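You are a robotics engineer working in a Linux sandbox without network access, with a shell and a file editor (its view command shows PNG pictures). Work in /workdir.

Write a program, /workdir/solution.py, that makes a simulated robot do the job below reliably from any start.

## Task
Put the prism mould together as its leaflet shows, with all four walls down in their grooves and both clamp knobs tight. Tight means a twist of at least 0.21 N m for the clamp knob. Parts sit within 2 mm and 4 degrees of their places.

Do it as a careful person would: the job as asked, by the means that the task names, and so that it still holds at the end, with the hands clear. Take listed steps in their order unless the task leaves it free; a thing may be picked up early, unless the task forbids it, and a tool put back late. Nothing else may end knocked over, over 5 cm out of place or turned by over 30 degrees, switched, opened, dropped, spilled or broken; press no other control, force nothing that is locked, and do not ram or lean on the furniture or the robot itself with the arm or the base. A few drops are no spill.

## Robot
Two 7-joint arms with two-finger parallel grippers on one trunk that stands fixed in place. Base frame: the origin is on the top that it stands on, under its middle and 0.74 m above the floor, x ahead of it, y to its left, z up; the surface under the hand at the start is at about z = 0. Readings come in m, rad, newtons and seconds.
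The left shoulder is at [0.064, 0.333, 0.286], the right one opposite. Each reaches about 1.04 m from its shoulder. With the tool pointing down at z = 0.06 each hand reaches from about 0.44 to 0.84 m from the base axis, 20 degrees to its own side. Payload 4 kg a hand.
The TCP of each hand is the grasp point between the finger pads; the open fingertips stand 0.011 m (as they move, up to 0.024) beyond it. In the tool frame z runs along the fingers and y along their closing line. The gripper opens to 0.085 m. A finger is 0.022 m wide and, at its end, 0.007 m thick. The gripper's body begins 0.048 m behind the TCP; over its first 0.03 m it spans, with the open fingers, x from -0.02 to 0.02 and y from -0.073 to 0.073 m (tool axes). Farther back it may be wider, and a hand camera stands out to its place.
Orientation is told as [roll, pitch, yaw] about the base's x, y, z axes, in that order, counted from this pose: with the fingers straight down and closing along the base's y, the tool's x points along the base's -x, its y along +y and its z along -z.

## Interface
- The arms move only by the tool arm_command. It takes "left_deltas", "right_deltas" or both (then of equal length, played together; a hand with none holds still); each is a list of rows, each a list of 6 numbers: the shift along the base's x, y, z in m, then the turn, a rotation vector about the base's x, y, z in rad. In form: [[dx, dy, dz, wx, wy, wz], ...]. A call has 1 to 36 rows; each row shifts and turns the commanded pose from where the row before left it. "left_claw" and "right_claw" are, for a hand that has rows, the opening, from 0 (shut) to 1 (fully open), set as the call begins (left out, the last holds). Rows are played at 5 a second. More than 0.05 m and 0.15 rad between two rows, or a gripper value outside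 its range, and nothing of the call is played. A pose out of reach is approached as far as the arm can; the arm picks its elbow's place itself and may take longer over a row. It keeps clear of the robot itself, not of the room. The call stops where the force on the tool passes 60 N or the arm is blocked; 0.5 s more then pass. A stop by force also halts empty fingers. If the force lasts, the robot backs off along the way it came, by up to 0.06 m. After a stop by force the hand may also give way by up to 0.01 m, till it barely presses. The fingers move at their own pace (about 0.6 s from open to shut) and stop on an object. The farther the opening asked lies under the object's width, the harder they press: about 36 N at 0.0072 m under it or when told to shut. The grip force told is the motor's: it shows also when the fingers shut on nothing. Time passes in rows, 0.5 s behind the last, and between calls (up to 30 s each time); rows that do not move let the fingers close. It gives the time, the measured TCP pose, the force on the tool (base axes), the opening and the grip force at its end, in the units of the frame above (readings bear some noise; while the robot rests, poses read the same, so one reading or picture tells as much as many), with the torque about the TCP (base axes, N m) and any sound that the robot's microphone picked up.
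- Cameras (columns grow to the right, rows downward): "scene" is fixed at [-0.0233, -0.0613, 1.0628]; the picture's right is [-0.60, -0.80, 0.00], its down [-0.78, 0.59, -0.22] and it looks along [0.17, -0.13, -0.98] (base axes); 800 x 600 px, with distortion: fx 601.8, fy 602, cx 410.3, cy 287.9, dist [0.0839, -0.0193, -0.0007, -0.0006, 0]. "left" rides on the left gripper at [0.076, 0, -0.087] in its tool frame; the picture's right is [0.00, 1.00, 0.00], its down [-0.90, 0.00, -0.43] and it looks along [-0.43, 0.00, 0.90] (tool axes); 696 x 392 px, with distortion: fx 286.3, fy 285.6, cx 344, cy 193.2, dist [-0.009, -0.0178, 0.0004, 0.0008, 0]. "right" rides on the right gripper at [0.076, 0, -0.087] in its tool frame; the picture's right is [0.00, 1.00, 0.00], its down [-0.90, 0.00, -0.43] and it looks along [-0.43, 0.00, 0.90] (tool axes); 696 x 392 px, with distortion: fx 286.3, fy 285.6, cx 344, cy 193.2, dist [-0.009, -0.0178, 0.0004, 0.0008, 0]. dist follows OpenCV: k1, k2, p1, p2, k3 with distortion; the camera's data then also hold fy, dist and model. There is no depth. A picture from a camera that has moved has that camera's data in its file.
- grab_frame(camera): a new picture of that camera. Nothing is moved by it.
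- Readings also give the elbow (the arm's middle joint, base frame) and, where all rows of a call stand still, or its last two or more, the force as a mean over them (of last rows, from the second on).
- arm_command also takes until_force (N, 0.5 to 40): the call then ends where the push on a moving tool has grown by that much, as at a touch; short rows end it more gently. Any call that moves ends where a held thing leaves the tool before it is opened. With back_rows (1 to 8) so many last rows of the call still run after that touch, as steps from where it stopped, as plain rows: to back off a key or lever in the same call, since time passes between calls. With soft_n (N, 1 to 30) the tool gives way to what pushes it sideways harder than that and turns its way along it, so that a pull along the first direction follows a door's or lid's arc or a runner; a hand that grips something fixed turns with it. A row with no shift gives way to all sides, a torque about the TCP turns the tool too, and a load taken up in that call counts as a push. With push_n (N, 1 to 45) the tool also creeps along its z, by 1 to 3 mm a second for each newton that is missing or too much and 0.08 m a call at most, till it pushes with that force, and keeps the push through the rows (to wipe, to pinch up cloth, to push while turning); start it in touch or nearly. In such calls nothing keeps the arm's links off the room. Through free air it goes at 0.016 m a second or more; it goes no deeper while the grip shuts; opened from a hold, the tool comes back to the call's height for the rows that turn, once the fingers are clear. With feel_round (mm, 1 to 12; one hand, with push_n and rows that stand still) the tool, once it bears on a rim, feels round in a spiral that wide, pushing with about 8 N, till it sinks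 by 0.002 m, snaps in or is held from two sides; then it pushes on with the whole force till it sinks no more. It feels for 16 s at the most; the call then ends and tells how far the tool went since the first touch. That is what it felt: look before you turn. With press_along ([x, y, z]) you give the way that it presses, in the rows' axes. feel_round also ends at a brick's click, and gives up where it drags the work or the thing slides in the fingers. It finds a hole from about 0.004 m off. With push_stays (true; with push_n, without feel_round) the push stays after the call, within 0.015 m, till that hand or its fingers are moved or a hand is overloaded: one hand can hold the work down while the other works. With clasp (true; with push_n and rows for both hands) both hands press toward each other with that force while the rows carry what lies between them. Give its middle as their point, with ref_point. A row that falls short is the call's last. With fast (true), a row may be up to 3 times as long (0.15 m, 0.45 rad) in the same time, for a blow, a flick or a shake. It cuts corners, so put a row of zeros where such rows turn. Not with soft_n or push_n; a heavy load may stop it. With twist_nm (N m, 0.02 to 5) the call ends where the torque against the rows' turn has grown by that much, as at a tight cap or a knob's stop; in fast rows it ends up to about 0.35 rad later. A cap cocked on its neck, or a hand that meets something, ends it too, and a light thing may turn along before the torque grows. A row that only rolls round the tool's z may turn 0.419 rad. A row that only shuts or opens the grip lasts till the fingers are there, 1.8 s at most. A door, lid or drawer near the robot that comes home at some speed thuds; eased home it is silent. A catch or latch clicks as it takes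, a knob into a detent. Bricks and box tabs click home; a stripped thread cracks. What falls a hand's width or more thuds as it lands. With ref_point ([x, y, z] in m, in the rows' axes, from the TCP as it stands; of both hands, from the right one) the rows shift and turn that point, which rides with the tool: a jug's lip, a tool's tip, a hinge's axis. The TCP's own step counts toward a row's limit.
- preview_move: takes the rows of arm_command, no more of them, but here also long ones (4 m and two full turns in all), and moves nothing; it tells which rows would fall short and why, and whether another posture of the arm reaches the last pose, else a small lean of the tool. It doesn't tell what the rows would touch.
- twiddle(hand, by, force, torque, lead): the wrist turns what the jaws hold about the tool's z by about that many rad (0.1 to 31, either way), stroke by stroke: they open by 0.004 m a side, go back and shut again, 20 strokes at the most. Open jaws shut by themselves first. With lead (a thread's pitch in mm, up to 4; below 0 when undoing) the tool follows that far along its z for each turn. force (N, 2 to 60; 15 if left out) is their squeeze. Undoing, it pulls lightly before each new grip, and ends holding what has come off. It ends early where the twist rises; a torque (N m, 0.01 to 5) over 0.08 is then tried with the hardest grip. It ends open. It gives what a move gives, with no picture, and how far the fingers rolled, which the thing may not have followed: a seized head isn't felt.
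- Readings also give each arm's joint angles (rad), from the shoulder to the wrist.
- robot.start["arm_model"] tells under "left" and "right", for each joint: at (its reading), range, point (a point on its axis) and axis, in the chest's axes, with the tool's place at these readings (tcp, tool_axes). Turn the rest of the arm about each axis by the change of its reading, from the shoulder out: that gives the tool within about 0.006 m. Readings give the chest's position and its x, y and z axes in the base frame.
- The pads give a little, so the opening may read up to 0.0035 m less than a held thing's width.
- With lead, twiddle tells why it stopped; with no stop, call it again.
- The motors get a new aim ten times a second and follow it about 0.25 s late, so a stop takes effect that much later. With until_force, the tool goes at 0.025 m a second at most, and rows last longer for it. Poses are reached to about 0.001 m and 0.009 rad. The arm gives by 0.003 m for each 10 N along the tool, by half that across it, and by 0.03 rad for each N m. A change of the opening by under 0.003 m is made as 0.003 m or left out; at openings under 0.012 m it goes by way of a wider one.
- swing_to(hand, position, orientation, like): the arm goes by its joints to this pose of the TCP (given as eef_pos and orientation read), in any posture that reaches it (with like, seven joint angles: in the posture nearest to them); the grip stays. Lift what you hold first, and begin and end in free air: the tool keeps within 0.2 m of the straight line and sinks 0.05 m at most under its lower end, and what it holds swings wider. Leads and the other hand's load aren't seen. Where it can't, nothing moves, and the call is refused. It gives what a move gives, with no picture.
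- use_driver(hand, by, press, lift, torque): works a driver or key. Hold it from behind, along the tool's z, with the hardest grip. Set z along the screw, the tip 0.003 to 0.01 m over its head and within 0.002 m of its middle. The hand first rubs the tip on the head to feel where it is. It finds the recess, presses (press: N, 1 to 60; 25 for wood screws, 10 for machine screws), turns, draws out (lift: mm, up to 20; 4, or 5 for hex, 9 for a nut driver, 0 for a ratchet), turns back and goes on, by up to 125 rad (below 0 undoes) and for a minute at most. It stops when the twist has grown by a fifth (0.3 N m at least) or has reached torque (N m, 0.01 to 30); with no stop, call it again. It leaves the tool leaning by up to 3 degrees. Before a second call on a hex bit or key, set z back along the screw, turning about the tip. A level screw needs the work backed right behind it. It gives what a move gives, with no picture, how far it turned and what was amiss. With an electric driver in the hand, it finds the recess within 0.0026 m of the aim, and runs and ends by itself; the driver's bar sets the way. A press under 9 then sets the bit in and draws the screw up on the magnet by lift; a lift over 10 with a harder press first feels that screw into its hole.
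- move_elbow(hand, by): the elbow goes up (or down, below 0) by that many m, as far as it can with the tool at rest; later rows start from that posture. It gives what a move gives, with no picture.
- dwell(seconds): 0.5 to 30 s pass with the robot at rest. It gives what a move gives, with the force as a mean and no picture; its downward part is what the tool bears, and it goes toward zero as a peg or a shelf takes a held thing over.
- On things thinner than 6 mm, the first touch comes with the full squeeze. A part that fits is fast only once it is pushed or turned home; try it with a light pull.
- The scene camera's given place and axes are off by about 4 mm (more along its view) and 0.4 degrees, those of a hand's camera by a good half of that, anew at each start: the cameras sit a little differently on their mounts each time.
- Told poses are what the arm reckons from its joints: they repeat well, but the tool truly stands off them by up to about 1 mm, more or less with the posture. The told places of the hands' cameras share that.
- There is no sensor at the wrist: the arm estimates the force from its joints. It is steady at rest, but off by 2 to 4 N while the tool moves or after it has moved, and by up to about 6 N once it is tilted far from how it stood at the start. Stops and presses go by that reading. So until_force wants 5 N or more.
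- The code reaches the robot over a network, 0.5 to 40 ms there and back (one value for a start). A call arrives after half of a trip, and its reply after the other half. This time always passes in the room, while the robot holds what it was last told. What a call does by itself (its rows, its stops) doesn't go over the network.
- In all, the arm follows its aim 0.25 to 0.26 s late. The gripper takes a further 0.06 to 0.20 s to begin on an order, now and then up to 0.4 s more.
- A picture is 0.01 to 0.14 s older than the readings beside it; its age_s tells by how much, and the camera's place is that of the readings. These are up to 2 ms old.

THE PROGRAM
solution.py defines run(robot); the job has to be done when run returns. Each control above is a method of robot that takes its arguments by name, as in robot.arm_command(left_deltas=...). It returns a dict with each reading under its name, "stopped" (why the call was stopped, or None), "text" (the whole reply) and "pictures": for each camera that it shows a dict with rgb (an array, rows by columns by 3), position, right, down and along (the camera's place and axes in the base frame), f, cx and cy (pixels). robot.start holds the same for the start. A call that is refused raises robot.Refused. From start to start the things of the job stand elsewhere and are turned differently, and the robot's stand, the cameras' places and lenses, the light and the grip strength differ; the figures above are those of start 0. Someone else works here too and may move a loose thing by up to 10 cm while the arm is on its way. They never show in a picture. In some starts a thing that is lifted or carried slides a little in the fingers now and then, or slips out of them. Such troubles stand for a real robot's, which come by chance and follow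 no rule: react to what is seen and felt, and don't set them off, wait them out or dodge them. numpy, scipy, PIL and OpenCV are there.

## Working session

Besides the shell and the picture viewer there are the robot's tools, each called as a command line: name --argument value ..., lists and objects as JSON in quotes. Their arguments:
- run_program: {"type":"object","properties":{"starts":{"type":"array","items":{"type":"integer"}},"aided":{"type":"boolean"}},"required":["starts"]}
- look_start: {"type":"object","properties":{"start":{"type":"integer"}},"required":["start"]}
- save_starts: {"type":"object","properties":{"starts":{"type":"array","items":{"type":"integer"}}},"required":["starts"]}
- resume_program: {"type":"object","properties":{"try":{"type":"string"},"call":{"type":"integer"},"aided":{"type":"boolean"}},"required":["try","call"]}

Start 0 reads:
time: 0.0
left_eef_pos: [0.3733, -0.0421, 0.2804]
left_orientation: [0.002, 0.0, -0.002]
left_contact_force: [0.0, 0.0, 0.0]
left_wrist_torque: [0.0, 0.0, 0.0]
left_width: 0.0853
left_grip_force: 0.0
left_joint angles: [0.929, 0.445, 0.096, 1.37, -0.042, 1.33, 2.309]
left_elbow: [0.173, 0.188, 0.665]
right_eef_pos: [0.3997, -0.5865, 0.2832]
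right_orientation: [0.0, 0.0, 0.0]
right_contact_force: [0.0, 0.0, 0.0]
right_wrist_torque: [0.0, 0.0, 0.0]
right_width: 0.0853
right_grip_force: 0.1
right_joint angles: [-0.391, 0.307, 0.351, 1.583, -0.108, 1.271, -2.382]
right_elbow: [0.1771, -0.385, 0.686]
chest position: [0.0, 0.0001, 0.2858]
chest axes: [[1.0, 0.0, 0.0], [0.0, 1.0, 0.0], [0.0, 0.0, 1.0]]
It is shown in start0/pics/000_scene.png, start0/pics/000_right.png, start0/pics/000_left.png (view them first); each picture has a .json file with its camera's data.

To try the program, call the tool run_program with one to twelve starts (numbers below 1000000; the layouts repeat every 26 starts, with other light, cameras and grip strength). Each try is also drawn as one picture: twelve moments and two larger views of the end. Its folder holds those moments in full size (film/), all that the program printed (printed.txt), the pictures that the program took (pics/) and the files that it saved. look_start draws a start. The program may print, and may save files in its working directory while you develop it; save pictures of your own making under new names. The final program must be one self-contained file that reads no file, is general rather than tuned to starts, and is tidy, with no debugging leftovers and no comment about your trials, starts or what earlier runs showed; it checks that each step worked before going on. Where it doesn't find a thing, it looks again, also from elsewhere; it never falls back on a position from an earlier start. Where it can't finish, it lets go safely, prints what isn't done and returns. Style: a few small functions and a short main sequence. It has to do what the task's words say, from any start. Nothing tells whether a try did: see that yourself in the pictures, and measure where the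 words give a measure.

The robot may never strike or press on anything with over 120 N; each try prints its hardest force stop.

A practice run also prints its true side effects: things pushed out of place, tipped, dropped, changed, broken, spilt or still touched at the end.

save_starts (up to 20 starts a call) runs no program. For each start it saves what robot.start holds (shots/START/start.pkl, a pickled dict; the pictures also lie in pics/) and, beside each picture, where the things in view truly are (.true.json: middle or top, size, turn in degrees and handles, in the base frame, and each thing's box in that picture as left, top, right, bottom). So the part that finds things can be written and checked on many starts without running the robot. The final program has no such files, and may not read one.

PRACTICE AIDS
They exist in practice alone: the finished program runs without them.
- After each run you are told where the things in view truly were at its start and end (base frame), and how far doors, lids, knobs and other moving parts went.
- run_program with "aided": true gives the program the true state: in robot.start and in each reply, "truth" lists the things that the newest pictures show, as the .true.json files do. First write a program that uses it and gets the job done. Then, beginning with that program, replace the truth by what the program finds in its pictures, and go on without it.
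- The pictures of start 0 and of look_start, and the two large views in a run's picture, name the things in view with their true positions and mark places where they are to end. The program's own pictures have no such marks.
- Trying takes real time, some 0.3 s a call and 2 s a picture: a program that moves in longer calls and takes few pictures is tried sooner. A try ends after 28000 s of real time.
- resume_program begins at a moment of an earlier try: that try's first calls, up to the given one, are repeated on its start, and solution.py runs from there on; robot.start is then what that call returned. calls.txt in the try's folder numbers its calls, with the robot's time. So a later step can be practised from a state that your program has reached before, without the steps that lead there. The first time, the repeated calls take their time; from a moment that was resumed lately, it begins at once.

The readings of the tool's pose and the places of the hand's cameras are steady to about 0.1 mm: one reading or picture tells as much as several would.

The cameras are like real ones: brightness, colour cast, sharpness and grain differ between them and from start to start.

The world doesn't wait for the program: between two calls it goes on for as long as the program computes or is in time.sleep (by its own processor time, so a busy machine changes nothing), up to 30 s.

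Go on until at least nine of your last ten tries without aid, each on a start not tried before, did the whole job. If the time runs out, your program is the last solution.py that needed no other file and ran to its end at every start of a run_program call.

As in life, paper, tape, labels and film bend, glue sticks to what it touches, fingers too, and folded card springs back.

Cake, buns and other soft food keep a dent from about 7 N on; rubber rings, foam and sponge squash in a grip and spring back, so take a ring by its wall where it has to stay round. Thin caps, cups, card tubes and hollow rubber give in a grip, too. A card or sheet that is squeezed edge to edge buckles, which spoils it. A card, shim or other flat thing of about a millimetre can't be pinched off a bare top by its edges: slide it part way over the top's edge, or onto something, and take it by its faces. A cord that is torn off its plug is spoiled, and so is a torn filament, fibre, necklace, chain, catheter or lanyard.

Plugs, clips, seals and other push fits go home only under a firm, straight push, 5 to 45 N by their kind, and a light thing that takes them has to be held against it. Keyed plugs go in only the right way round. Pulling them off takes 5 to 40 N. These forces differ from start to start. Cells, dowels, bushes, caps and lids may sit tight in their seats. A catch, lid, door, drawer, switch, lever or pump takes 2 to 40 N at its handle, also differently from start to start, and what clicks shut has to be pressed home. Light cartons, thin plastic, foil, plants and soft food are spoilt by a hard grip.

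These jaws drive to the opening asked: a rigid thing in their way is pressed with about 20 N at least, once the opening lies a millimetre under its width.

```bash
cd /workdir; ls -laR . | head -50; cat start0/pics/*.json; nproc; free -g
```

```text
.:
total 16
drwxr-xr-x  4 agent agent 4096 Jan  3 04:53 .
drwxr-xr-x 22 root  root  4096 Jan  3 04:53 ..
drwxr-xr-x  2 agent agent 4096 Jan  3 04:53 pics
drwxr-xr-x  3 agent agent 4096 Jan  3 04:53 start0

./pics:
total 8
drwxr-xr-x 2 agent agent 4096 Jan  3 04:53 .
drwxr-xr-x 4 agent agent 4096 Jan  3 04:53 ..

./start0:
total 12
drwxr-xr-x 3 agent agent 4096 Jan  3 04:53 .
drwxr-xr-x 4 agent agent 4096 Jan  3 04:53 ..
drwxr-xr-x 2 agent agent 4096 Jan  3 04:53 pics

./start0/pics:
total 1364
drwxr-xr-x 2 agent agent   4096 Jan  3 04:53 .
drwxr-xr-x 3 agent agent   4096 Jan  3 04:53 ..
-rw-r--r-- 1 agent agent    272 Jan  1  1970 000_left.json
-rw-r--r-- 1 agent agent 419375 Jan  1  1970 000_left.png
-rw-r--r-- 1 agent agent    272 Jan  1  1970 000_right.json
-rw-r--r-- 1 agent agent 326119 Jan  1  1970 000_right.png
-rw-r--r-- 1 agent agent    279 Jan  1  1970 000_scene.json
-rw-r--r-- 1 agent agent 625079 Jan  1  1970 000_scene.png
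{"position": [0.2975, -0.0422, 0.3659], "right": [0.0005, 1.0, 0.001], "down": [0.9023, -0.0009, 0.4311], "along": [0.4311, 0.0007, -0.9023], "f": 286.3, "cx": 344.0, "cy": 193.2, "fy": 285.6, "dist": [-0.009, -0.0178, 0.0004, 0.0008, 0], "model": "radial", "age_s": 0.07}{"position": [0.3246, -0.587, 0.371], "right": [-0.0004, 1.0, -0.0006], "down": [0.902, 0.0006, 0.4317], "along": [0.4317, -0.0004, -0.902], "f": 286.3, "cx": 344.0, "cy": 193.2, "fy": 285.6, "dist": [-0.009, -0.0178, 0.0004, 0.0008, 0], "model": "radial", "age_s": 0.097}{"position": [-0.0233, -0.0613, 1.0628], "right": [-0.5995, -0.8004, 0.0], "down": [-0.7812, 0.5851, -0.218], "along": [0.1745, -0.1307, -0.976], "f": 601.8, "cx": 410.3, "cy": 287.9, "fy": 602.0, "dist": [0.0839, -0.0193, -0.0007, -0.0006, 0], "model": "radial", "age_s": 0.078}2
               total        used        free      shared  buff/cache   available
Mem:               3           0           3           0           0           3
Swap:              0           0           0
```

View /workdir/start0/pics/000_scene.png

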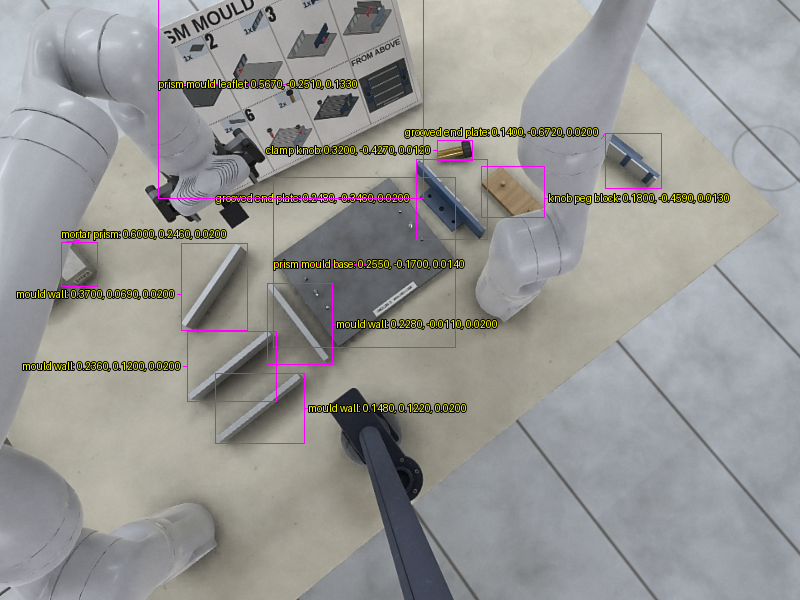

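View /workdir/start0/pics/000_right.png

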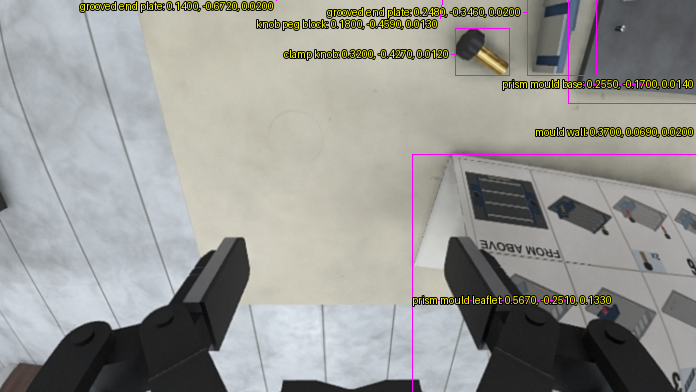

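View /workdir/start0/pics/000_left.png

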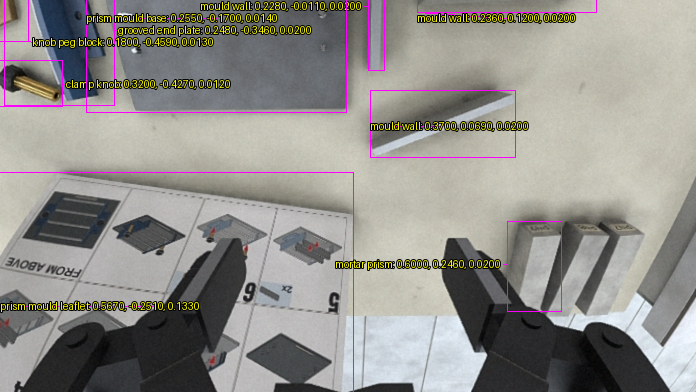

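save_starts --starts '[0,1,2,3,4,5,6,7,8,9,10,11,12,13,14,15,16,17,18,19]'

```text
shots/0: start.pkl, pics/000_scene.true.json, pics/000_right.true.json, pics/000_left.true.json
shots/1: start.pkl, pics/000_scene.true.json, pics/000_right.true.json, pics/000_left.true.json
shots/2: start.pkl, pics/000_scene.true.json, pics/000_right.true.json, pics/000_left.true.json
shots/3: start.pkl, pics/000_scene.true.json, pics/000_right.true.json, pics/000_left.true.json
shots/4: start.pkl, pics/000_scene.true.json, pics/000_right.true.json, pics/000_left.true.json
shots/5: start.pkl, pics/000_scene.true.json, pics/000_right.true.json, pics/000_left.true.json
shots/6: start.pkl, pics/000_scene.true.json, pics/000_right.true.json, pics/000_left.true.json
shots/7: start.pkl, pics/000_scene.true.json, pics/000_right.true.json, pics/000_left.true.json
shots/8: start.pkl, pics/000_scene.true.json, pics/000_right.true.json, pics/000_left.true.json
shots/9: start.pkl, pics/000_scene.true.json, pics/000_right.true.json, pics/000_left.true.json
shots/10: start.pkl, pics/000_scene.true.json, pics/000_right.true.json, pics/000_left.true.json
shots/11: start.pkl, pics/000_scene.true.json, pics/000_right.true.json, pics/000_left.true.json
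shots/12: start.pkl, pics/000_scene.true.json, pics/000_right.true.json, pics/000_left.true.json
shots/13: start.pkl, pics/000_scene.true.json, pics/000_right.true.json, pics/000_left.true.json
shots/14: start.pkl, pics/000_scene.true.json, pics/000_right.true.json, pics/000_left.true.json
shots/15: start.pkl, pics/000_scene.true.json, pics/000_right.true.json, pics/000_left.true.json
shots/16: start.pkl, pics/000_scene.true.json, pics/000_right.true.json, pics/000_left.true.json
shots/17: start.pkl, pics/000_scene.true.json, pics/000_right.true.json, pics/000_left.true.json
shots/18: start.pkl, pics/000_scene.true.json, pics/000_right.true.json, pics/000_left.true.json
shots/19: start.pkl, pics/000_scene.true.json, pics/000_right.true.json, pics/000_left.true.json
```

```bash
cd /workdir; ls -R shots/0; cat shots/0/pics/000_scene.true.json; echo; python3 -c "
import pickle
d=pickle.load(open('shots/0/start.pkl','rb'))
for k,v in d.items():
    if k=='pictures':
        for c,p in v.items(): print(c,{a:(b.shape if a=='rgb' else b) for a,b in p.items()})
    else: print(k,v)
"; python3 -c "import cv2,scipy,numpy,sys;print(cv2.__version__,scipy.__version__,numpy.__version__,sys.version)"; pip list 2>/dev/null
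```

```text
shots/0:
pics
start.pkl

shots/0/pics:
000_left.json
000_left.png
000_left.true.json
000_right.json
000_right.png
000_right.true.json
000_scene.json
000_scene.png
000_scene.true.json
{"time_s": 0.0, "things": [{"name": "grooved end plate", "centre": [0.248, -0.346, 0.02], "size": [0.039, 0.176, 0.04], "yaw": 94.0, "tilt": 0, "foot_top_z": [0.0, 0.04], "box": [416, 159, 487, 239]}, {"name": "grooved end plate", "centre": [0.14, -0.672, 0.02], "size": [0.039, 0.176, 0.04], "yaw": -80.0, "tilt": 0, "foot_top_z": [0.0, 0.04], "box": [605, 133, 661, 188]}, {"name": "mould wall", "centre": [0.228, -0.011, 0.02], "size": [0.165, 0.01, 0.04], "yaw": 1.0, "tilt": 0, "foot_top_z": [0.0, 0.04], "box": [267, 283, 332, 364]}, {"name": "mould wall", "centre": [0.37, 0.069, 0.02], "size": [0.165, 0.01, 0.04], "yaw": 112.0, "tilt": 0, "foot_top_z": [0.0, 0.04], "box": [181, 243, 247, 330]}, {"name": "mould wall", "centre": [0.236, 0.12, 0.02], "size": [0.165, 0.01, 0.04], "yaw": -86.0, "tilt": 0, "foot_top_z": [0.0, 0.04], "box": [187, 331, 276, 401]}, {"name": "mould wall", "centre": [0.148, 0.122, 0.02], "size": [0.165, 0.01, 0.04], "yaw": 92.0, "tilt": 0, "foot_top_z": [0.0, 0.04], "box": [215, 373, 304, 443]}, {"name": "clamp knob", "centre": [0.32, -0.427, 0.012], "size": [0.032, 0.032, 0.062], "yaw": -8.0, "tilt": 81, "foot_top_z": [-0.013, 0.037], "box": [437, 140, 472, 160]}, {"name": "prism mould base", "centre": [0.255, -0.17, 0.014], "size": [0.26, 0.2, 0.027], "yaw": -90.0, "tilt": 0, "foot_top_z": [0.0, 0.027], "box": [273, 177, 455, 347]}, {"name": "prism mould leaflet", "centre": [0.567, -0.251, 0.133], "size": [0.42, 0.193, 0.265], "yaw": -99.0, "tilt": 0, "foot_top_z": [0.0, 0.265], "box": [158, -30, 423, 198]}, {"name": "knob peg block", "centre": [0.18, -0.459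, 0.013], "size": [0.05, 0.13, 0.026], "yaw": -85.0, "tilt": 0, "foot_top_z": [0.0, 0.026], "box": [481, 166, 544, 217]}, {"name": "mortar prism", "centre": [0.6, 0.246, 0.02], "size": [0.04, 0.16, 0.04], "yaw": -85.0, "tilt": 0, "foot_top_z": [0.0, 0.04], "box": [61, 242, 97, 286]}]}
stopped None
text time: 0.0
left_eef_pos: [0.3733, -0.0421, 0.2804]
left_orientation: [0.002, 0.0, -0.002]
left_contact_force: [0.0, 0.0, 0.0]
left_wrist_torque: [0.0, 0.0, 0.0]
left_width: 0.0853
left_grip_force: 0.0
left_joint angles: [0.929, 0.445, 0.096, 1.37, -0.042, 1.33, 2.309]
left_elbow: [0.173, 0.188, 0.665]
right_eef_pos: [0.3997, -0.5865, 0.2832]
right_orientation: [0.0, 0.0, 0.0]
right_contact_force: [0.0, 0.0, 0.0]
right_wrist_torque: [0.0, 0.0, 0.0]
right_width: 0.0853
right_grip_force: 0.1
right_joint angles: [-0.391, 0.307, 0.351, 1.583, -0.108, 1.271, -2.382]
right_elbow: [0.1771, -0.385, 0.686]
chest position: [0.0, 0.0001, 0.2858]
chest axes: [[1.0, 0.0, 0.0], [0.0, 1.0, 0.0], [0.0, 0.0, 1.0]]
time 0.0
left_eef_pos [0.3733, -0.0421, 0.2804]
left_orientation [0.002, 0.0, -0.002]
left_contact_force [0.0, 0.0, 0.0]
left_wrist_torque [0.0, 0.0, 0.0]
left_width 0.0853
left_grip_force 0.0
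left_joint angles [0.929, 0.445, 0.096, 1.37, -0.042, 1.33, 2.309]
left_elbow [0.173, 0.188, 0.665]
right_eef_pos [0.3997, -0.5865, 0.2832]
right_orientation [0.0, 0.0, 0.0]
right_contact_force [0.0, 0.0, 0.0]
right_wrist_torque [0.0, 0.0, 0.0]
right_width 0.0853
right_grip_force 0.1
right_joint angles [-0.391, 0.307, 0.351, 1.583, -0.108, 1.271, -2.382]
right_elbow [0.1771, -0.385, 0.686]
chest position [0.0, 0.0001, 0.2858]
chest axes [[1.0, 0.0, 0.0], [0.0, 1.0, 0.0], [0.0, 0.0, 1.0]]
scene {'position': array([-0.0233, -0.0613,  1.0628]), 'right': array([-0.5995, -0.8004,  0.    ]), 'down': array([-0.7812,  0.5851, -0.218 ]), 'along': array([ 0.1745, -0.1307, -0.976 ]), 'f': 601.8, 'cx': 410.3, 'cy': 287.9, 'fy': 602.0, 'dist': array([ 0.0839, -0.0193, -0.0007, -0.0006,  0.    ]), 'model': 'radial', 'age_s': 0.078, 'rgb': (600, 800, 3)}
right {'position': array([ 0.3246, -0.587 ,  0.371 ]), 'right': array([-4.e-04,  1.e+00, -6.e-04]), 'down': array([9.020e-01, 6.000e-04, 4.317e-01]), 'along': array([ 4.317e-01, -4.000e-04, -9.020e-01]), 'f': 286.3, 'cx': 344.0, 'cy': 193.2, 'fy': 285.6, 'dist': array([-0.009 , -0.0178,  0.0004,  0.0008,  0.    ]), 'model': 'radial', 'age_s': 0.097, 'rgb': (392, 696, 3)}
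left {'position': array([ 0.2975, -0.0422,  0.3659]), 'right': array([5.e-04, 1.e+00, 1.e-03]), 'down': array([ 9.023e-01, -9.000e-04,  4.311e-01]), 'along': array([ 4.311e-01,  7.000e-04, -9.023e-01]), 'f': 286.3, 'cx': 344.0, 'cy': 193.2, 'fy': 285.6, 'dist': array([-0.009 , -0.0178,  0.0004,  0.0008,  0.    ]), 'model': 'radial', 'age_s': 0.07, 'rgb': (392, 696, 3)}
arm_model {'left': {'at': [0.92904, 0.44454, 0.09512, 1.36973, -0.04154, 1.33046, 2.30942], 'range': [[-3.05433, 3.05433], [-2.19911, 2.19911], [-3.05433, 3.05433], [0.03491, 2.53073], [-3.05433, 3.05433], [-2.04204, 2.04204], [-3.05433, 3.05433]], 'point': [[0.06, 0.33, -0.1283], [0.0643, 0.3332, 0.0], [0.1236, 0.2646, 0.19], [0.173, 0.1879, 0.3797], [0.3044, 0.0339, 0.3296], [0.3734, -0.0423, 0.3042], [0.3732, -0.0422, 0.1368]], 'axis': [[0.0, 0.0, -1.0], [0.801, 0.5986, 0.0], [0.2574, -0.3444, 0.9028], [0.746, 0.6647, 0.0409], [0.6532, -0.7184, -0.2391], [0.74, 0.6726, 0.0006], [-0.0002, 0.0011, -1.0]], 'slides': [False, False, False, False, False, False, False], 'tcp': [0.3732, -0.0421, -0.0053], 'tool_axes': [[-1.0, 0.0009, 0.0002], [0.0009, 1.0, 0.0011], [-0.0002, 0.0011, -1.0]]}, 'right': {'at': [-0.3913, 0.307, 0.35081, 1.58284, -0.10891, 1.27043, -2.38272], 'range': [[-3.05433, 3.05433], [-2.19911, 2.19911], [-3.05433, 3.05433], [0.03491, 2.53073], [-3.05433, 3.05433], [-2.04204, 2.04204], [-3.05433, 3.05433]], 'point': [[0.06, -0.33, -0.1283], [0.0579, -0.335, 0.0], [0.1143, -0.3651, 0.2006], [0.1773, -0.3846, 0.4005], [0.3259, -0.517, 0.3382], [0.3995, -0.5865, 0.3069], [0.3997, -0.5864, 0.1395]], 'axis': [[0.0, 0.0, 1.0], [0.3814, 0.9244, 0.0], [-0.2794, 0.1153, -0.9532], [0.661, 0.7432, -0.1038], [-0.693, 0.6576, 0.2954], [0.6883, 0.7254, -0.0001], [-0.0004, 0.0004, 1.0]], 'slides': [False, False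, False, False, False, False, False], 'tcp': [0.3997, -0.5865, -0.0026], 'tool_axes': [[-1.0, 0.0002, -0.0004], [0.0002, 1.0, -0.0004], [0.0004, -0.0004, -1.0]]}}
4.12.0 1.16.1 2.3.5 3.13.15 (main, Aug  5 2026, 12:25:43) [GCC 15.3.0]
```

View /workdir/shots/0/pics/000_scene.png

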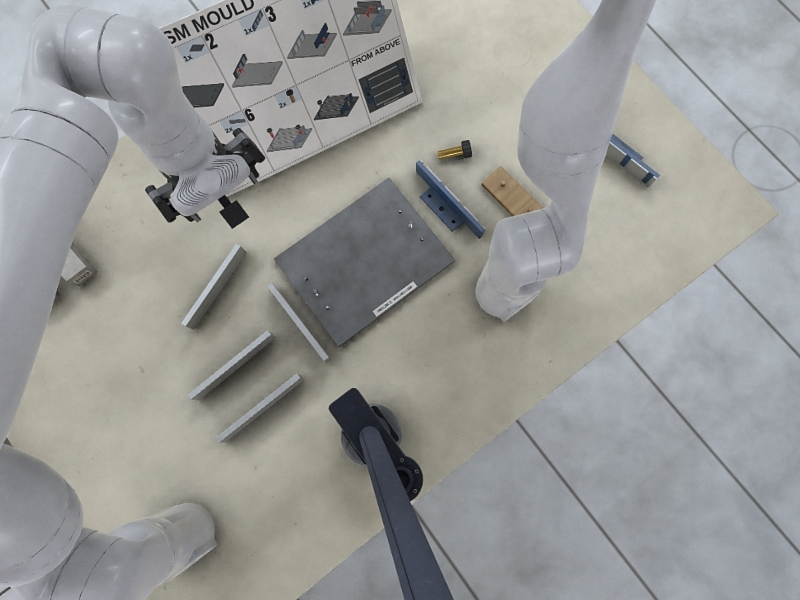

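save_starts --starts '[20,21,22,23,24,25,26,27,28,52]'

```text
shots/20: start.pkl, pics/000_scene.true.json, pics/000_right.true.json, pics/000_left.true.json
shots/21: start.pkl, pics/000_scene.true.json, pics/000_right.true.json, pics/000_left.true.json
shots/22: start.pkl, pics/000_scene.true.json, pics/000_right.true.json, pics/000_left.true.json
shots/23: start.pkl, pics/000_scene.true.json, pics/000_right.true.json, pics/000_left.true.json
shots/24: start.pkl, pics/000_scene.true.json, pics/000_right.true.json, pics/000_left.true.json
shots/25: start.pkl, pics/000_scene.true.json, pics/000_right.true.json, pics/000_left.true.json
shots/26: start.pkl, pics/000_scene.true.json, pics/000_right.true.json, pics/000_left.true.json
shots/27: start.pkl, pics/000_scene.true.json, pics/000_right.true.json, pics/000_left.true.json
shots/28: start.pkl, pics/000_scene.true.json, pics/000_right.true.json, pics/000_left.true.json
shots/52: start.pkl, pics/000_scene.true.json, pics/000_right.true.json, pics/000_left.true.json
```

```bash
cd /workdir; mkdir -p dev; cat > dev/mont.py <<'E'
import cv2,numpy as np,sys
def mont(files,cols,scale=1.0):
    ims=[cv2.resize(cv2.imread(f) if isinstance(f,str) else f,None,fx=scale,fy=scale,interpolation=cv2.INTER_AREA if scale<1 else cv2.INTER_CUBIC) for f in files]
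    H=max(i.shape[0] for i in ims);W=max(i.shape[1] for i in ims)
    ims=[np.pad(i,((0,H-i.shape[0]),(0,W-i.shape[1]),(0,0))) for i in ims]
    while len(ims)%cols: ims.append(np.zeros_like(ims[0]))
    return np.vstack([np.hstack(ims[i:i+cols]) for i in range(0,len(ims),cols)])
if __name__=='__main__':
    cv2.imwrite(sys.argv[1],mont(sys.argv[4:],int(sys.argv[2]),float(sys.argv[3])))
E
python3 dev/mont.py dev/m1.png 3 0.75 shots/{1,2,3,4,5,6}/pics/000_scene.png
python3 - <<'E'
import json,glob
for s in range(20):
    T={}
    for c in ('scene','left','right'):
        for t in json.load(open(f'shots/{s}/pics/000_{c}.true.json'))['things']:
            T[(t['name'],tuple(t['centre']))]=t
    print('---',s)
    out=''
    for k,t in sorted(T.items()):
        out+=f"{t['name'].split()[-1]} {t['centre']} y{t['yaw']:.0f}"+(f" t{t['tilt']}" if t['tilt'] else '')+'; '
    print(out)
E
```

```text
--- 0
knob [0.32, -0.427, 0.012] y-8 t81; plate [0.14, -0.672, 0.02] y-80; plate [0.248, -0.346, 0.02] y94; block [0.18, -0.459, 0.013] y-85; prism [0.6, 0.246, 0.02] y-85; wall [0.148, 0.122, 0.02] y92; wall [0.228, -0.011, 0.02] y1; wall [0.236, 0.12, 0.02] y-86; wall [0.37, 0.069, 0.02] y112; base [0.255, -0.17, 0.014] y-90; leaflet [0.567, -0.251, 0.133] y-99; 
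--- 1
knob [0.034, 0.103, 0.012] y177 t81; knob [0.082, -0.231, 0.012] y-34 t81; plate [0.146, -0.16, 0.02] y-137; plate [0.163, -0.085, 0.02] y-140; wall [0.177, 0.381, 0.02] y101; wall [0.431, 0.363, 0.02] y-154; wall [0.444, 0.28, 0.02] y-125; wall [0.649, 0.214, 0.02] y-22; base [0.272, 0.124, 0.014] y-135; leaflet [0.484, -0.04, 0.133] y-133; 
--- 2
knob [0.402, -0.56, 0.012] y34 t81; knob [0.454, -0.313, 0.012] y23 t81; plate [0.176, -0.572, 0.02] y-167; plate [0.262, -0.353, 0.02] y-77; block [0.312, -0.519, 0.013] y-114; prism [0.65, 0.296, 0.02] y-85; prism [0.65, 0.358, 0.02] y-92; wall [0.295, 0.229, 0.02] y-86; wall [0.353, 0.041, 0.02] y-173; wall [0.425, 0.187, 0.02] y-180; wall [0.461, 0.064, 0.02] y-93; base [0.305, -0.12, 0.014] y-90; leaflet [0.591, -0.16, 0.133] y-89; 
--- 3
knob [0.113, -0.137, 0.02] y-164 t66; knob [0.186, -0.219, 0.012] y-46 t81; plate [0.061, 0.137, 0.02] y-102; plate [0.253, -0.02, 0.02] y41; block [0.152, -0.121, 0.013] y-161; wall [0.263, 0.36, 0.02] y-121; wall [0.329, 0.468, 0.02] y132; wall [0.489, 0.377, 0.02] y-141; wall [0.494, 0.577, 0.02] y-57; base [0.343, 0.194, 0.014] y-135; leaflet [0.605, 0.046, 0.133] y-140; 
--- 4
knob [0.159, -0.288, 0.012] y-104 t81; knob [0.167, -0.432, 0.012] y9 t81; plate [0.371, -0.377, 0.02] y83; plate [0.431, -0.462, 0.02] y76; block [0.305, -0.56, 0.013] y-90; prism [0.65, 0.246, 0.02] y-85; wall [0.124, -0.118, 0.02] y-107; wall [0.299, 0.158, 0.02] y153; wall [0.33, 0.015, 0.02] y-1; wall [0.447, 0.17, 0.02] y59; base [0.305, -0.17, 0.014] y-90; leaflet [0.64, -0.172, 0.133] y-89; 
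--- 5
knob [0.238, -0.613, 0.012] y-63 t81; knob [0.472, -0.249, 0.012] y-14 t81; plate [0.223, -0.385, 0.02] y-61; plate [0.458, -0.453, 0.02] y-40; block [0.305, -0.51, 0.013] y-90; wall [0.099, -0.075, 0.02] y70; wall [0.16, 0.109, 0.02] y-108; wall [0.235, 0.129, 0.02] y-100; wall [0.351, 0.083, 0.02] y157; base [0.305, -0.12, 0.014] y-90; leaflet [0.621, -0.14, 0.133] y-88; 
--- 6
knob [0.362, -0.707, 0.012] y-37 t81; knob [0.399, -0.687, 0.012] y54 t81; plate [0.198, -0.393, 0.02] y-90; plate [0.236, -0.503, 0.02] y-72; block [0.312, -0.651, 0.013] y-101; prism [0.65, 0.196, 0.02] y-85; prism [0.65, 0.258, 0.02] y-92; wall [0.076, -0.146, 0.02] y-166; wall [0.21, 0.028, 0.02] y-111; wall [0.31, 0.108, 0.02] y84; wall [0.426, 0.051, 0.02] y83; base [0.305, -0.22, 0.014] y-90; leaflet [0.608, -0.195, 0.133] y-94; 
--- 7
knob [0.146, -0.316, 0.012] y-138 t81; knob [0.309, -0.595, 0.012] y-108 t81; plate [0.254, -0.36, 0.02] y-9; plate [0.44, -0.447, 0.02] y10; block [0.24, -0.545, 0.013] y-76; wall [0.149, -0.073, 0.02] y-68; wall [0.199, 0.114, 0.02] y-85; wall [0.375, 0.09, 0.02] y6; wall [0.41, 0.178, 0.02] y-178; base [0.305, -0.12, 0.014] y-90; leaflet [0.608, -0.076, 0.133] y-95; 
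--- 8
knob [0.169, -0.343, 0.012] y-166 t81; knob [0.177, -0.263, 0.012] y175 t81; plate [0.129, -0.191, 0.02] y-94; plate [0.376, -0.146, 0.02] y-72; block [0.305, -0.31, 0.013] y-90; prism [0.65, 0.496, 0.02] y-85; prism [0.65, 0.558, 0.02] y-92; prism [0.65, 0.62, 0.02] y-87; wall [0.134, 0.104, 0.02] y85; wall [0.255, 0.311, 0.02] y108; wall [0.363, 0.507, 0.02] y-4; wall [0.428, 0.343, 0.02] y-108; base [0.305, 0.08, 0.014] y-90; leaflet [0.635, 0.12, 0.133] y-94; 
--- 9
knob [0.179, -0.598, 0.012] y-127 t81; knob [0.429, -0.373, 0.012] y-77 t81; plate [0.295, -0.745, 0.02] y-124; plate [0.335, -0.457, 0.02] y74; block [0.305, -0.61, 0.013] y-90; prism [0.65, 0.196, 0.02] y-85; prism [0.65, 0.258, 0.02] y-92; wall [0.077, -0.117, 0.02] y90; wall [0.196, 0.081, 0.02] y-59; wall [0.305, 0.016, 0.02] y-77; wall [0.4, 0.041, 0.02] y-78; base [0.305, -0.22, 0.014] y-90; leaflet [0.598, -0.191, 0.133] y-90; 
--- 10
knob [0.226, -0.462, 0.019] y-87 t97; knob [0.458, -0.167, 0.012] y7 t81; plate [0.315, -0.225, 0.02] y86; plate [0.401, -0.333, 0.02] y-82; block [0.293, -0.437, 0.013] y-69; prism [0.65, 0.396, 0.02] y-85; wall [0.122, 0.129, 0.02] y70; wall [0.268, 0.179, 0.02] y34; wall [0.325, 0.336, 0.02] y-96; wall [0.452, 0.279, 0.02] y48; base [0.305, -0.02, 0.014] y-90; leaflet [0.638, 0.028, 0.133] y-89; 
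--- 11
knob [0.0, -0.086, 0.012] y-122 t81; knob [0.411, 0.175, 0.012] y72 t81; plate [0.159, -0.149, 0.02] y179; plate [0.261, 0.21, 0.02] y48; wall [0.635, 0.218, 0.02] y178; wall [0.71, -0.032, 0.02] y-167; wall [0.718, -0.159, 0.02] y-2; wall [0.754, 0.072, 0.02] y158; base [0.48, -0.005, 0.014] y180; leaflet [0.573, -0.324, 0.133] y174; 
--- 12
knob [0.104, -0.154, 0.012] y105 t81; knob [0.211, -0.25, 0.012] y-161 t81; plate [0.21, -0.475, 0.02] y-76; plate [0.371, -0.213, 0.02] y2; block [0.255, -0.36, 0.013] y-90; prism [0.6, 0.446, 0.02] y-85; wall [0.021, 0.222, 0.02] y10; wall [0.154, 0.417, 0.02] y-177; wall [0.349, 0.316, 0.02] y56; wall [0.395, 0.074, 0.02] y83; base [0.255, 0.03, 0.014] y-90; leaflet [0.526, -0.013, 0.133] y-90; 
--- 13
knob [0.484, -0.304, 0.012] y-60 t81; knob [0.614, -0.348, 0.012] y-168 t81; plate [0.261, -0.378, 0.02] y-158; plate [0.456, -0.212, 0.02] y-54; block [0.506, -0.357, 0.013] y-45; wall [-0.104, -0.024, 0.02] y129; wall [0.054, -0.23, 0.02] y133; wall [0.147, 0.285, 0.02] y27; wall [0.157, -0.181, 0.02] y138; base [0.23, -0.081, 0.014] y-45; leaflet [0.451, 0.138, 0.133] y-39; 
--- 14
knob [0.138, -0.127, 0.012] y124 t81; knob [0.192, -0.421, 0.012] y163 t81; plate [0.279, -0.211, 0.02] y82; plate [0.29, -0.322, 0.02] y-103; block [0.305, -0.41, 0.013] y-90; prism [0.65, 0.396, 0.02] y-85; wall [0.129, -0.007, 0.02] y86; wall [0.234, 0.2, 0.02] y42; wall [0.359, 0.258, 0.02] y115; wall [0.426, 0.219, 0.02] y92; base [0.305, -0.02, 0.014] y-90; leaflet [0.591, -0.11, 0.133] y-93; 
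--- 15
knob [0.153, -0.329, 0.012] y-175 t81; plate [0.128, -0.083, 0.02] y157; plate [0.456, -0.508, 0.02] y-36; prism [0.65, 0.296, 0.02] y-85; prism [0.65, 0.358, 0.02] y-92; prism [0.65, 0.42, 0.02] y-87; wall [0.213, 0.11, 0.02] y-121; wall [0.326, 0.186, 0.02] y-68; wall [0.389, 0.135, 0.02] y-92; wall [0.528, 0.24, 0.02] y91; base [0.305, -0.12, 0.014] y-90; leaflet [0.6, -0.179, 0.133] y-96; 
--- 16
knob [0.044, -0.145, 0.012] y77 t82; knob [0.113, 0.135, 0.012] y166 t81; plate [0.177, -0.064, 0.02] y-129; plate [0.229, 0.008, 0.02] y-149; block [0.136, -0.173, 0.013] y-138; wall [0.213, 0.409, 0.02] y61; wall [0.443, 0.339, 0.02] y-30; wall [0.443, 0.472, 0.02] y-76; wall [0.609, 0.308, 0.02] y-73; base [0.343, 0.194, 0.014] y-135; leaflet [0.576, -0.041, 0.133] y-141; 
--- 17
knob [0.099, -0.024, 0.012] y-162 t81; knob [0.172, 0.119, 0.012] y172 t81; plate [0.339, 0.02, 0.02] y-21; plate [0.545, 0.16, 0.02] y95; block [0.232, 0.049, 0.013] y179; wall [0.635, -0.155, 0.02] y18; wall [0.708, 0.259, 0.02] y-71; wall [0.793, -0.104, 0.02] y53; wall [0.843, 0.107, 0.02] y124; base [0.58, -0.005, 0.014] y180; leaflet [0.643, -0.329, 0.133] y177; 
--- 18
knob [0.256, -0.745, 0.012] y-130 t81; knob [0.402, -0.623, 0.012] y5 t81; plate [0.273, -0.488, 0.02] y119; plate [0.399, -0.394, 0.02] y3; block [0.255, -0.66, 0.013] y-90; prism [0.6, 0.146, 0.02] y-85; wall [0.018, -0.087, 0.02] y10; wall [0.188, 0.006, 0.02] y-77; wall [0.386, 0.049, 0.02] y-34; wall [0.405, -0.194, 0.02] y-79; base [0.255, -0.27, 0.014] y-90; leaflet [0.545, -0.304, 0.133] y-89; 
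--- 19
knob [0.124, -0.269, 0.012] y-93 t81; knob [0.421, -0.331, 0.012] y-119 t81; plate [0.267, -0.324, 0.02] y-87; plate [0.361, -0.229, 0.02] y89; block [0.305, -0.41, 0.013] y-90; prism [0.65, 0.396, 0.02] y-85; prism [0.65, 0.458, 0.02] y-92; wall [0.122, 0.191, 0.02] y-22; wall [0.332, 0.292, 0.02] y-88; wall [0.43, 0.032, 0.02] y-88; wall [0.45, 0.24, 0.02] y-85; base [0.305, -0.02, 0.014] y-90; leaflet [0.629, -0.022, 0.133] y-97; 
```

View /workdir/dev/m1.png

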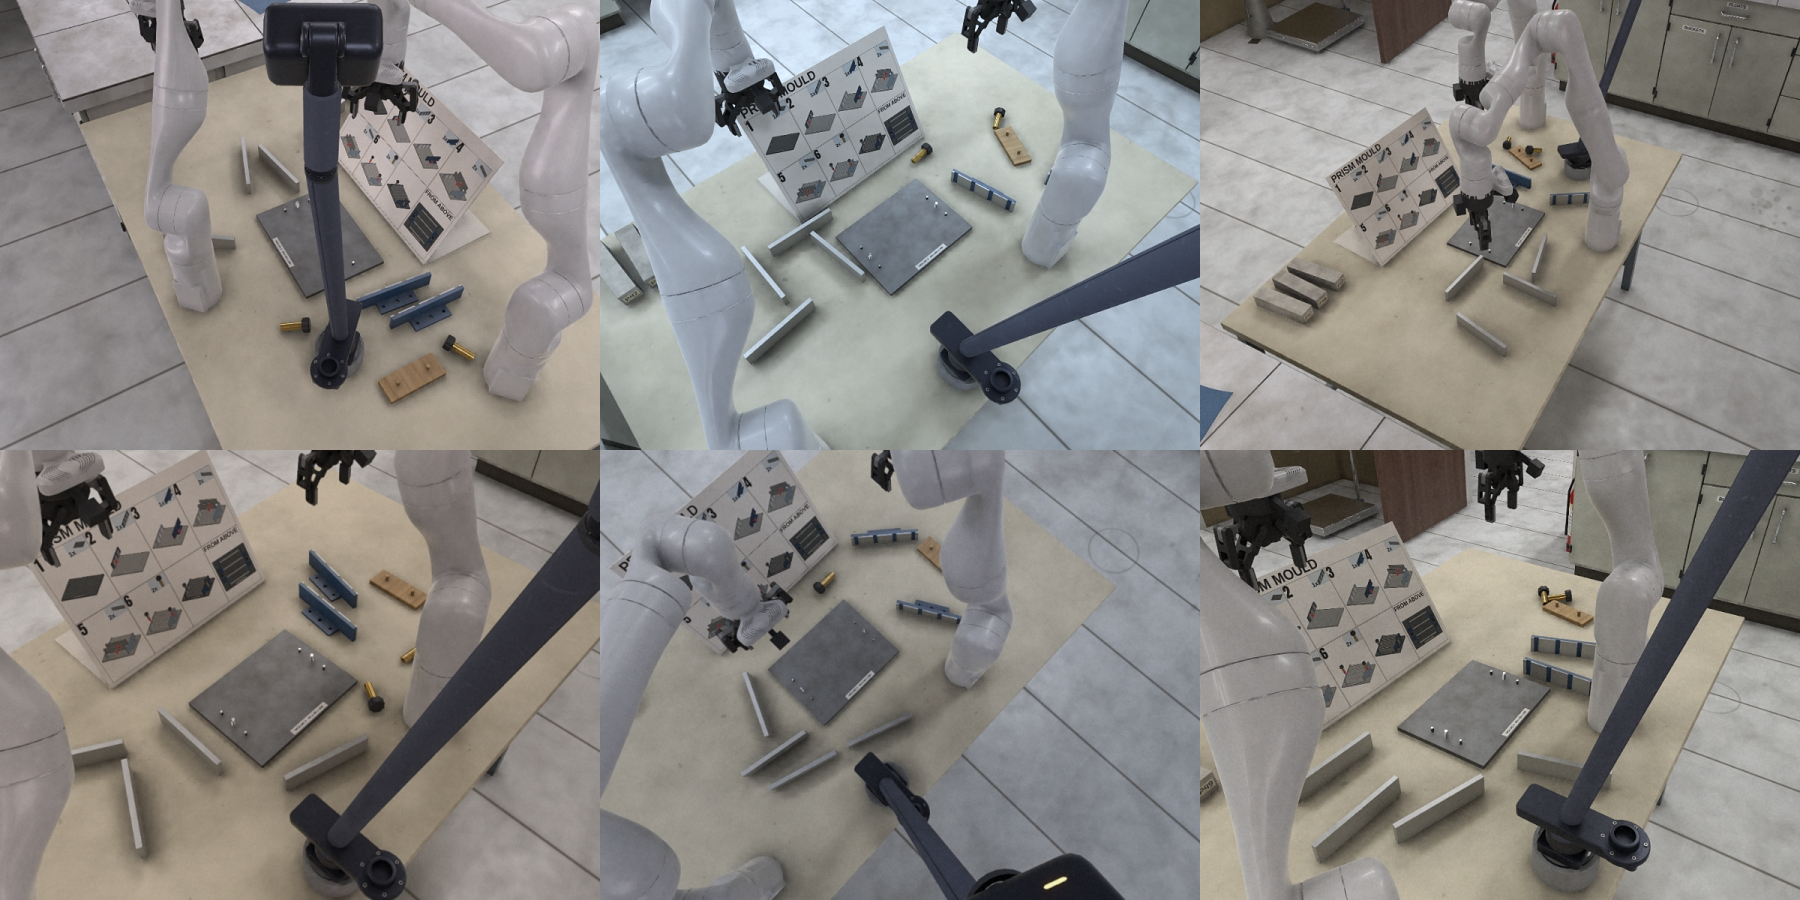

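```bash
cd /workdir; python3 dev/mont.py dev/m2.png 3 0.75 shots/{7,8,9,10,11,12}/pics/000_scene.png; python3 dev/mont.py dev/m3.png 3 0.75 shots/{13,14,15,16,17,18}/pics/000_scene.png;  python3 dev/mont.py dev/m4.png 3 0.75 shots/{20,21,22,23,24,25}/pics/000_scene.png
python3 - <<'E'
import json,glob,pickle
for s in [20,21,22,23,24,25,26,27,28,52]:
    T={}
    for c in ('scene','left','right'):
        for t in json.load(open(f'shots/{s}/pics/000_{c}.true.json'))['things']:
            T[(t['name'],tuple(t['centre']))]=t
    print('---',s)
    out=''
    for k,t in sorted(T.items()):
        out+=f"{t['name'].split()[-1]} {t['centre']} y{t['yaw']:.0f}"+(f" t{t['tilt']}" if t['tilt'] else '')+'; '
    print(out)
for s in list(range(29))+[52]:
    d=pickle.load(open(f'shots/{s}/start.pkl','rb'))
    print(s,d['left_eef_pos'],d['right_eef_pos'],d['left_orientation'][2],d['pictures']['scene']['position'],d['pictures']['scene']['f'],d['pictures']['left']['f'])
E
```

```text
--- 20
knob [0.2, -0.513, 0.012] y-125 t81; knob [0.443, -0.312, 0.012] y45 t81; plate [0.222, -0.699, 0.02] y-89; plate [0.383, -0.464, 0.02] y80; block [0.305, -0.61, 0.013] y-90; prism [0.65, 0.196, 0.02] y-85; wall [0.096, -0.116, 0.02] y38; wall [0.214, 0.063, 0.02] y-140; wall [0.418, 0.022, 0.02] y-97; wall [0.464, -0.074, 0.02] y-89; base [0.305, -0.22, 0.014] y-90; leaflet [0.599, -0.332, 0.133] y-87; 
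--- 21
knob [0.18, -0.534, 0.012] y79 t81; knob [0.454, -0.321, 0.012] y-9 t81; plate [0.212, -0.444, 0.02] y66; plate [0.488, -0.499, 0.02] y-96; block [0.305, -0.61, 0.013] y-90; prism [0.65, 0.196, 0.02] y-85; wall [0.165, -0.164, 0.02] y-78; wall [0.222, -0.01, 0.02] y-163; wall [0.277, 0.136, 0.02] y-61; wall [0.405, 0.055, 0.02] y-134; base [0.305, -0.22, 0.014] y-90; leaflet [0.629, -0.132, 0.133] y-96; 
--- 22
knob [0.209, -0.103, 0.012] y-108 t81; knob [0.296, -0.08, 0.012] y-87 t81; plate [0.047, -0.209, 0.02] y-103; plate [0.224, 0.066, 0.02] y169; block [0.09, -0.005, 0.013] y180; wall [0.71, -0.121, 0.02] y-12; wall [0.72, 0.192, 0.02] y116; wall [0.741, 0.046, 0.02] y155; wall [0.861, -0.126, 0.02] y100; base [0.48, -0.005, 0.014] y180; leaflet [0.58, -0.31, 0.133] y170; 
--- 23
knob [0.168, -0.654, 0.012] y178 t81; knob [0.305, -0.681, 0.012] y-31 t81; plate [0.356, -0.414, 0.02] y81; plate [0.388, -0.498, 0.02] y80; block [0.305, -0.61, 0.013] y-90; prism [0.65, 0.196, 0.02] y-85; wall [0.063, -0.1, 0.02] y-176; wall [0.174, 0.031, 0.02] y-139; wall [0.3, 0.062, 0.02] y-86; wall [0.371, 0.016, 0.02] y-90; base [0.305, -0.22, 0.014] y-90; leaflet [0.605, -0.18, 0.133] y-91; 
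--- 24
knob [0.189, -0.522, 0.012] y-147 t81; knob [0.315, -0.737, 0.012] y-105 t81; plate [0.29, -0.438, 0.02] y89; plate [0.352, -0.555, 0.02] y-117; prism [0.6, 0.146, 0.02] y-85; prism [0.6, 0.208, 0.02] y-92; prism [0.6, 0.27, 0.02] y-87; wall [0.035, -0.15, 0.02] y-91; wall [0.073, 0.08, 0.02] y94; wall [0.217, -0.002, 0.02] y135; wall [0.409, 0.073, 0.02] y27; base [0.255, -0.27, 0.014] y-90; leaflet [0.503, -0.234, 0.133] y-87; 
--- 25
knob [0.178, -0.322, 0.012] y-153 t81; knob [0.181, -0.177, 0.012] y133 t81; plate [0.256, -0.436, 0.02] y-62; plate [0.423, -0.179, 0.02] y159; block [0.305, -0.31, 0.013] y-90; wall [0.088, 0.11, 0.02] y-79; wall [0.237, 0.458, 0.02] y-74; wall [0.363, 0.316, 0.02] y-98; wall [0.449, 0.189, 0.02] y79; base [0.305, 0.08, 0.014] y-90; leaflet [0.629, -0.018, 0.133] y-98; 
--- 26
knob [0.32, -0.427, 0.012] y-8 t81; plate [0.14, -0.672, 0.02] y-80; plate [0.248, -0.346, 0.02] y94; block [0.18, -0.459, 0.013] y-85; prism [0.6, 0.246, 0.02] y-85; prism [0.6, 0.308, 0.02] y-92; wall [0.148, 0.122, 0.02] y92; wall [0.228, -0.011, 0.02] y1; wall [0.236, 0.12, 0.02] y-86; wall [0.37, 0.069, 0.02] y112; base [0.255, -0.17, 0.014] y-90; leaflet [0.567, -0.251, 0.133] y-99; 
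--- 27
knob [0.034, 0.103, 0.012] y177 t81; knob [0.082, -0.231, 0.012] y-34 t81; plate [0.146, -0.16, 0.02] y-137; plate [0.163, -0.085, 0.02] y-140; wall [0.177, 0.381, 0.02] y101; wall [0.431, 0.363, 0.02] y-154; wall [0.444, 0.28, 0.02] y-125; wall [0.649, 0.214, 0.02] y-22; base [0.272, 0.124, 0.014] y-135; leaflet [0.484, -0.04, 0.133] y-133; 
--- 28
knob [0.402, -0.56, 0.012] y34 t81; knob [0.454, -0.313, 0.012] y23 t81; plate [0.176, -0.572, 0.02] y-167; plate [0.262, -0.353, 0.02] y-77; block [0.312, -0.519, 0.013] y-114; prism [0.65, 0.296, 0.02] y-85; wall [0.295, 0.229, 0.02] y-86; wall [0.353, 0.041, 0.02] y-173; wall [0.425, 0.187, 0.02] y-180; wall [0.461, 0.064, 0.02] y-93; base [0.305, -0.12, 0.014] y-90; leaflet [0.591, -0.16, 0.133] y-89; 
--- 52
knob [0.101, -0.416, 0.012] y117 t81; knob [0.32, -0.427, 0.012] y-8 t81; plate [0.141, -0.672, 0.02] y-80; plate [0.249, -0.346, 0.02] y94; block [0.18, -0.459, 0.013] y-85; wall [0.148, 0.122, 0.02] y92; wall [0.228, -0.011, 0.02] y1; wall [0.236, 0.12, 0.02] y-86; wall [0.37, 0.069, 0.02] y112; base [0.255, -0.17, 0.014] y-90; leaflet [0.568, -0.251, 0.133] y-99; 
0 [0.3733, -0.0421, 0.2804] [0.3997, -0.5865, 0.2832] -0.002 [-0.0233 -0.0613  1.0628] 601.8 286.3
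1 [0.5154, 0.5491, 0.2633] [0.3751, 0.0329, 0.3258] 0.0 [-0.5547 -0.1088  1.1709] 820.0 286.3
2 [0.6009, 0.0232, 0.2527] [0.4168, -0.4688, 0.306] 0.002 [-0.126   0.2502  0.9346] 605.5 286.3
3 [0.4657, 0.4764, 0.2781] [0.3701, 0.0664, 0.3178] 0.0 [0.7019 1.514  1.3043] 820.0 286.3
4 [0.5432, -0.0067, 0.3261] [0.4304, -0.4561, 0.2597] 0.002 [-0.2169  0.2924  0.9286] 796.9 286.3
5 [0.3731, -0.0526, 0.2512] [0.4103, -0.4734, 0.2823] 0.002 [-0.018  -0.0355  1.0744] 588.7 286.3
6 [0.5431, -0.025, 0.3313] [0.4295, -0.5213, 0.2964] 0.002 [-0.1777  0.4606  0.7254] 720.1 286.3
7 [0.3763, -0.0178, 0.236] [0.4631, -0.5743, 0.2671] 0.002 [-0.7016 -1.5676  0.6605] 820.0 286.3
8 [0.5042, 0.374, 0.3381] [0.4344, -0.1509, 0.3295] 0.0 [-0.1096 -0.1233  1.0617] 478.5 286.3
9 [0.5362, -0.0884, 0.2435] [0.4769, -0.5824, 0.2545] 0.0 [-1.1121  1.0552  1.2726] 820.0 286.3
10 [0.5369, 0.0837, 0.2914] [0.3977, -0.3714, 0.3108] 0.002 [ 0.0352 -0.0576  1.1242] 607.7 286.3
11 [0.4262, 0.3376, 0.3077] [0.4536, -0.0774, 0.3077] 0.0 [0.776  0.4133 1.4014] 817.2 286.3
12 [0.4332, 0.1544, 0.3119] [0.4957, -0.2238, 0.2474] 0.002 [-0.1112  0.027   1.1178] 553.6 286.3
13 [0.544, -0.0067, 0.3414] [0.4991, -0.3357, 0.2441] 0.0 [-0.082  -0.25    1.1308] 579.7 286.3
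14 [0.4505, 0.0895, 0.2667] [0.4805, -0.2528, 0.2644] -0.002 [ 0.0335 -0.1366  1.081 ] 500.2 286.3
15 [0.4941, 0.2259, 0.2446] [0.4278, -0.1688, 0.3358] 0.0 [0.0394 0.0316 1.1748] 729.3 286.3
16 [0.4211, 0.6247, 0.2796] [0.3755, 0.0178, 0.3345] 0.0 [0.0287 0.2113 1.0829] 611.6 286.3
17 [0.4505, 0.3036, 0.299] [0.4385, -0.1389, 0.3227] 0.0 [0.3485 0.2515 1.127 ] 588.6 286.3
18 [0.3736, -0.0444, 0.3424] [0.4549, -0.5996, 0.2455] 0.0 [-0.0776  0.2602  0.8981] 642.3 286.3
19 [0.4305, 0.1617, 0.2713] [0.4982, -0.289, 0.2891] 0.0 [0.1106 0.0359 1.0897] 558.5 286.3
20 [0.3752, -0.035, 0.2632] [0.4199, -0.4657, 0.3382] 0.0 [-0.0063 -0.5394  1.0274] 582.5 286.3
21 [0.4518, -0.0858, 0.3069] [0.4534, -0.5101, 0.2793] 0.0 [-0.123   0.2671  0.9513] 632.5 286.3
22 [0.3653, 0.0901, 0.3323] [0.4775, -0.2601, 0.3011] 0.0 [1.2774 0.3843 0.6873] 750.1 286.3
23 [0.3747, -0.0269, 0.2714] [0.3979, -0.5097, 0.3346] 0.002 [ 5.0000e-04 -1.0883e+00  6.4340e-01] 685.8 286.3
24 [0.5423, -0.0419, 0.3271] [0.378, -0.3907, 0.3226] 0.0 [-0.0729 -0.0699  1.0876] 593.1 286.3
25 [0.4306, 0.1609, 0.3324] [0.4924, -0.2306, 0.3069] 0.0 [0.0695 0.0206 1.1644] 750.1 286.3
26 [0.3755, -0.0038, 0.2387] [0.4119, -0.6296, 0.3169] -0.002 [-0.1084 -0.0766  1.4104] 820.0 286.3
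27 [0.4452, 0.6066, 0.2428] [0.3754, 0.0275, 0.3354] 0.0 [-0.0931  0.1472  1.0733] 624.3 286.3
28 [0.5426, -0.0278, 0.2894] [0.4284, -0.4575, 0.28] 0.002 [-0.0942 -0.0719  1.4365] 820.0 286.3
52 [0.4534, -0.0755, 0.3455] [0.4188, -0.4329, 0.2649] 0.0 [-0.4961 -0.9127  1.0081] 820.0 286.3
```

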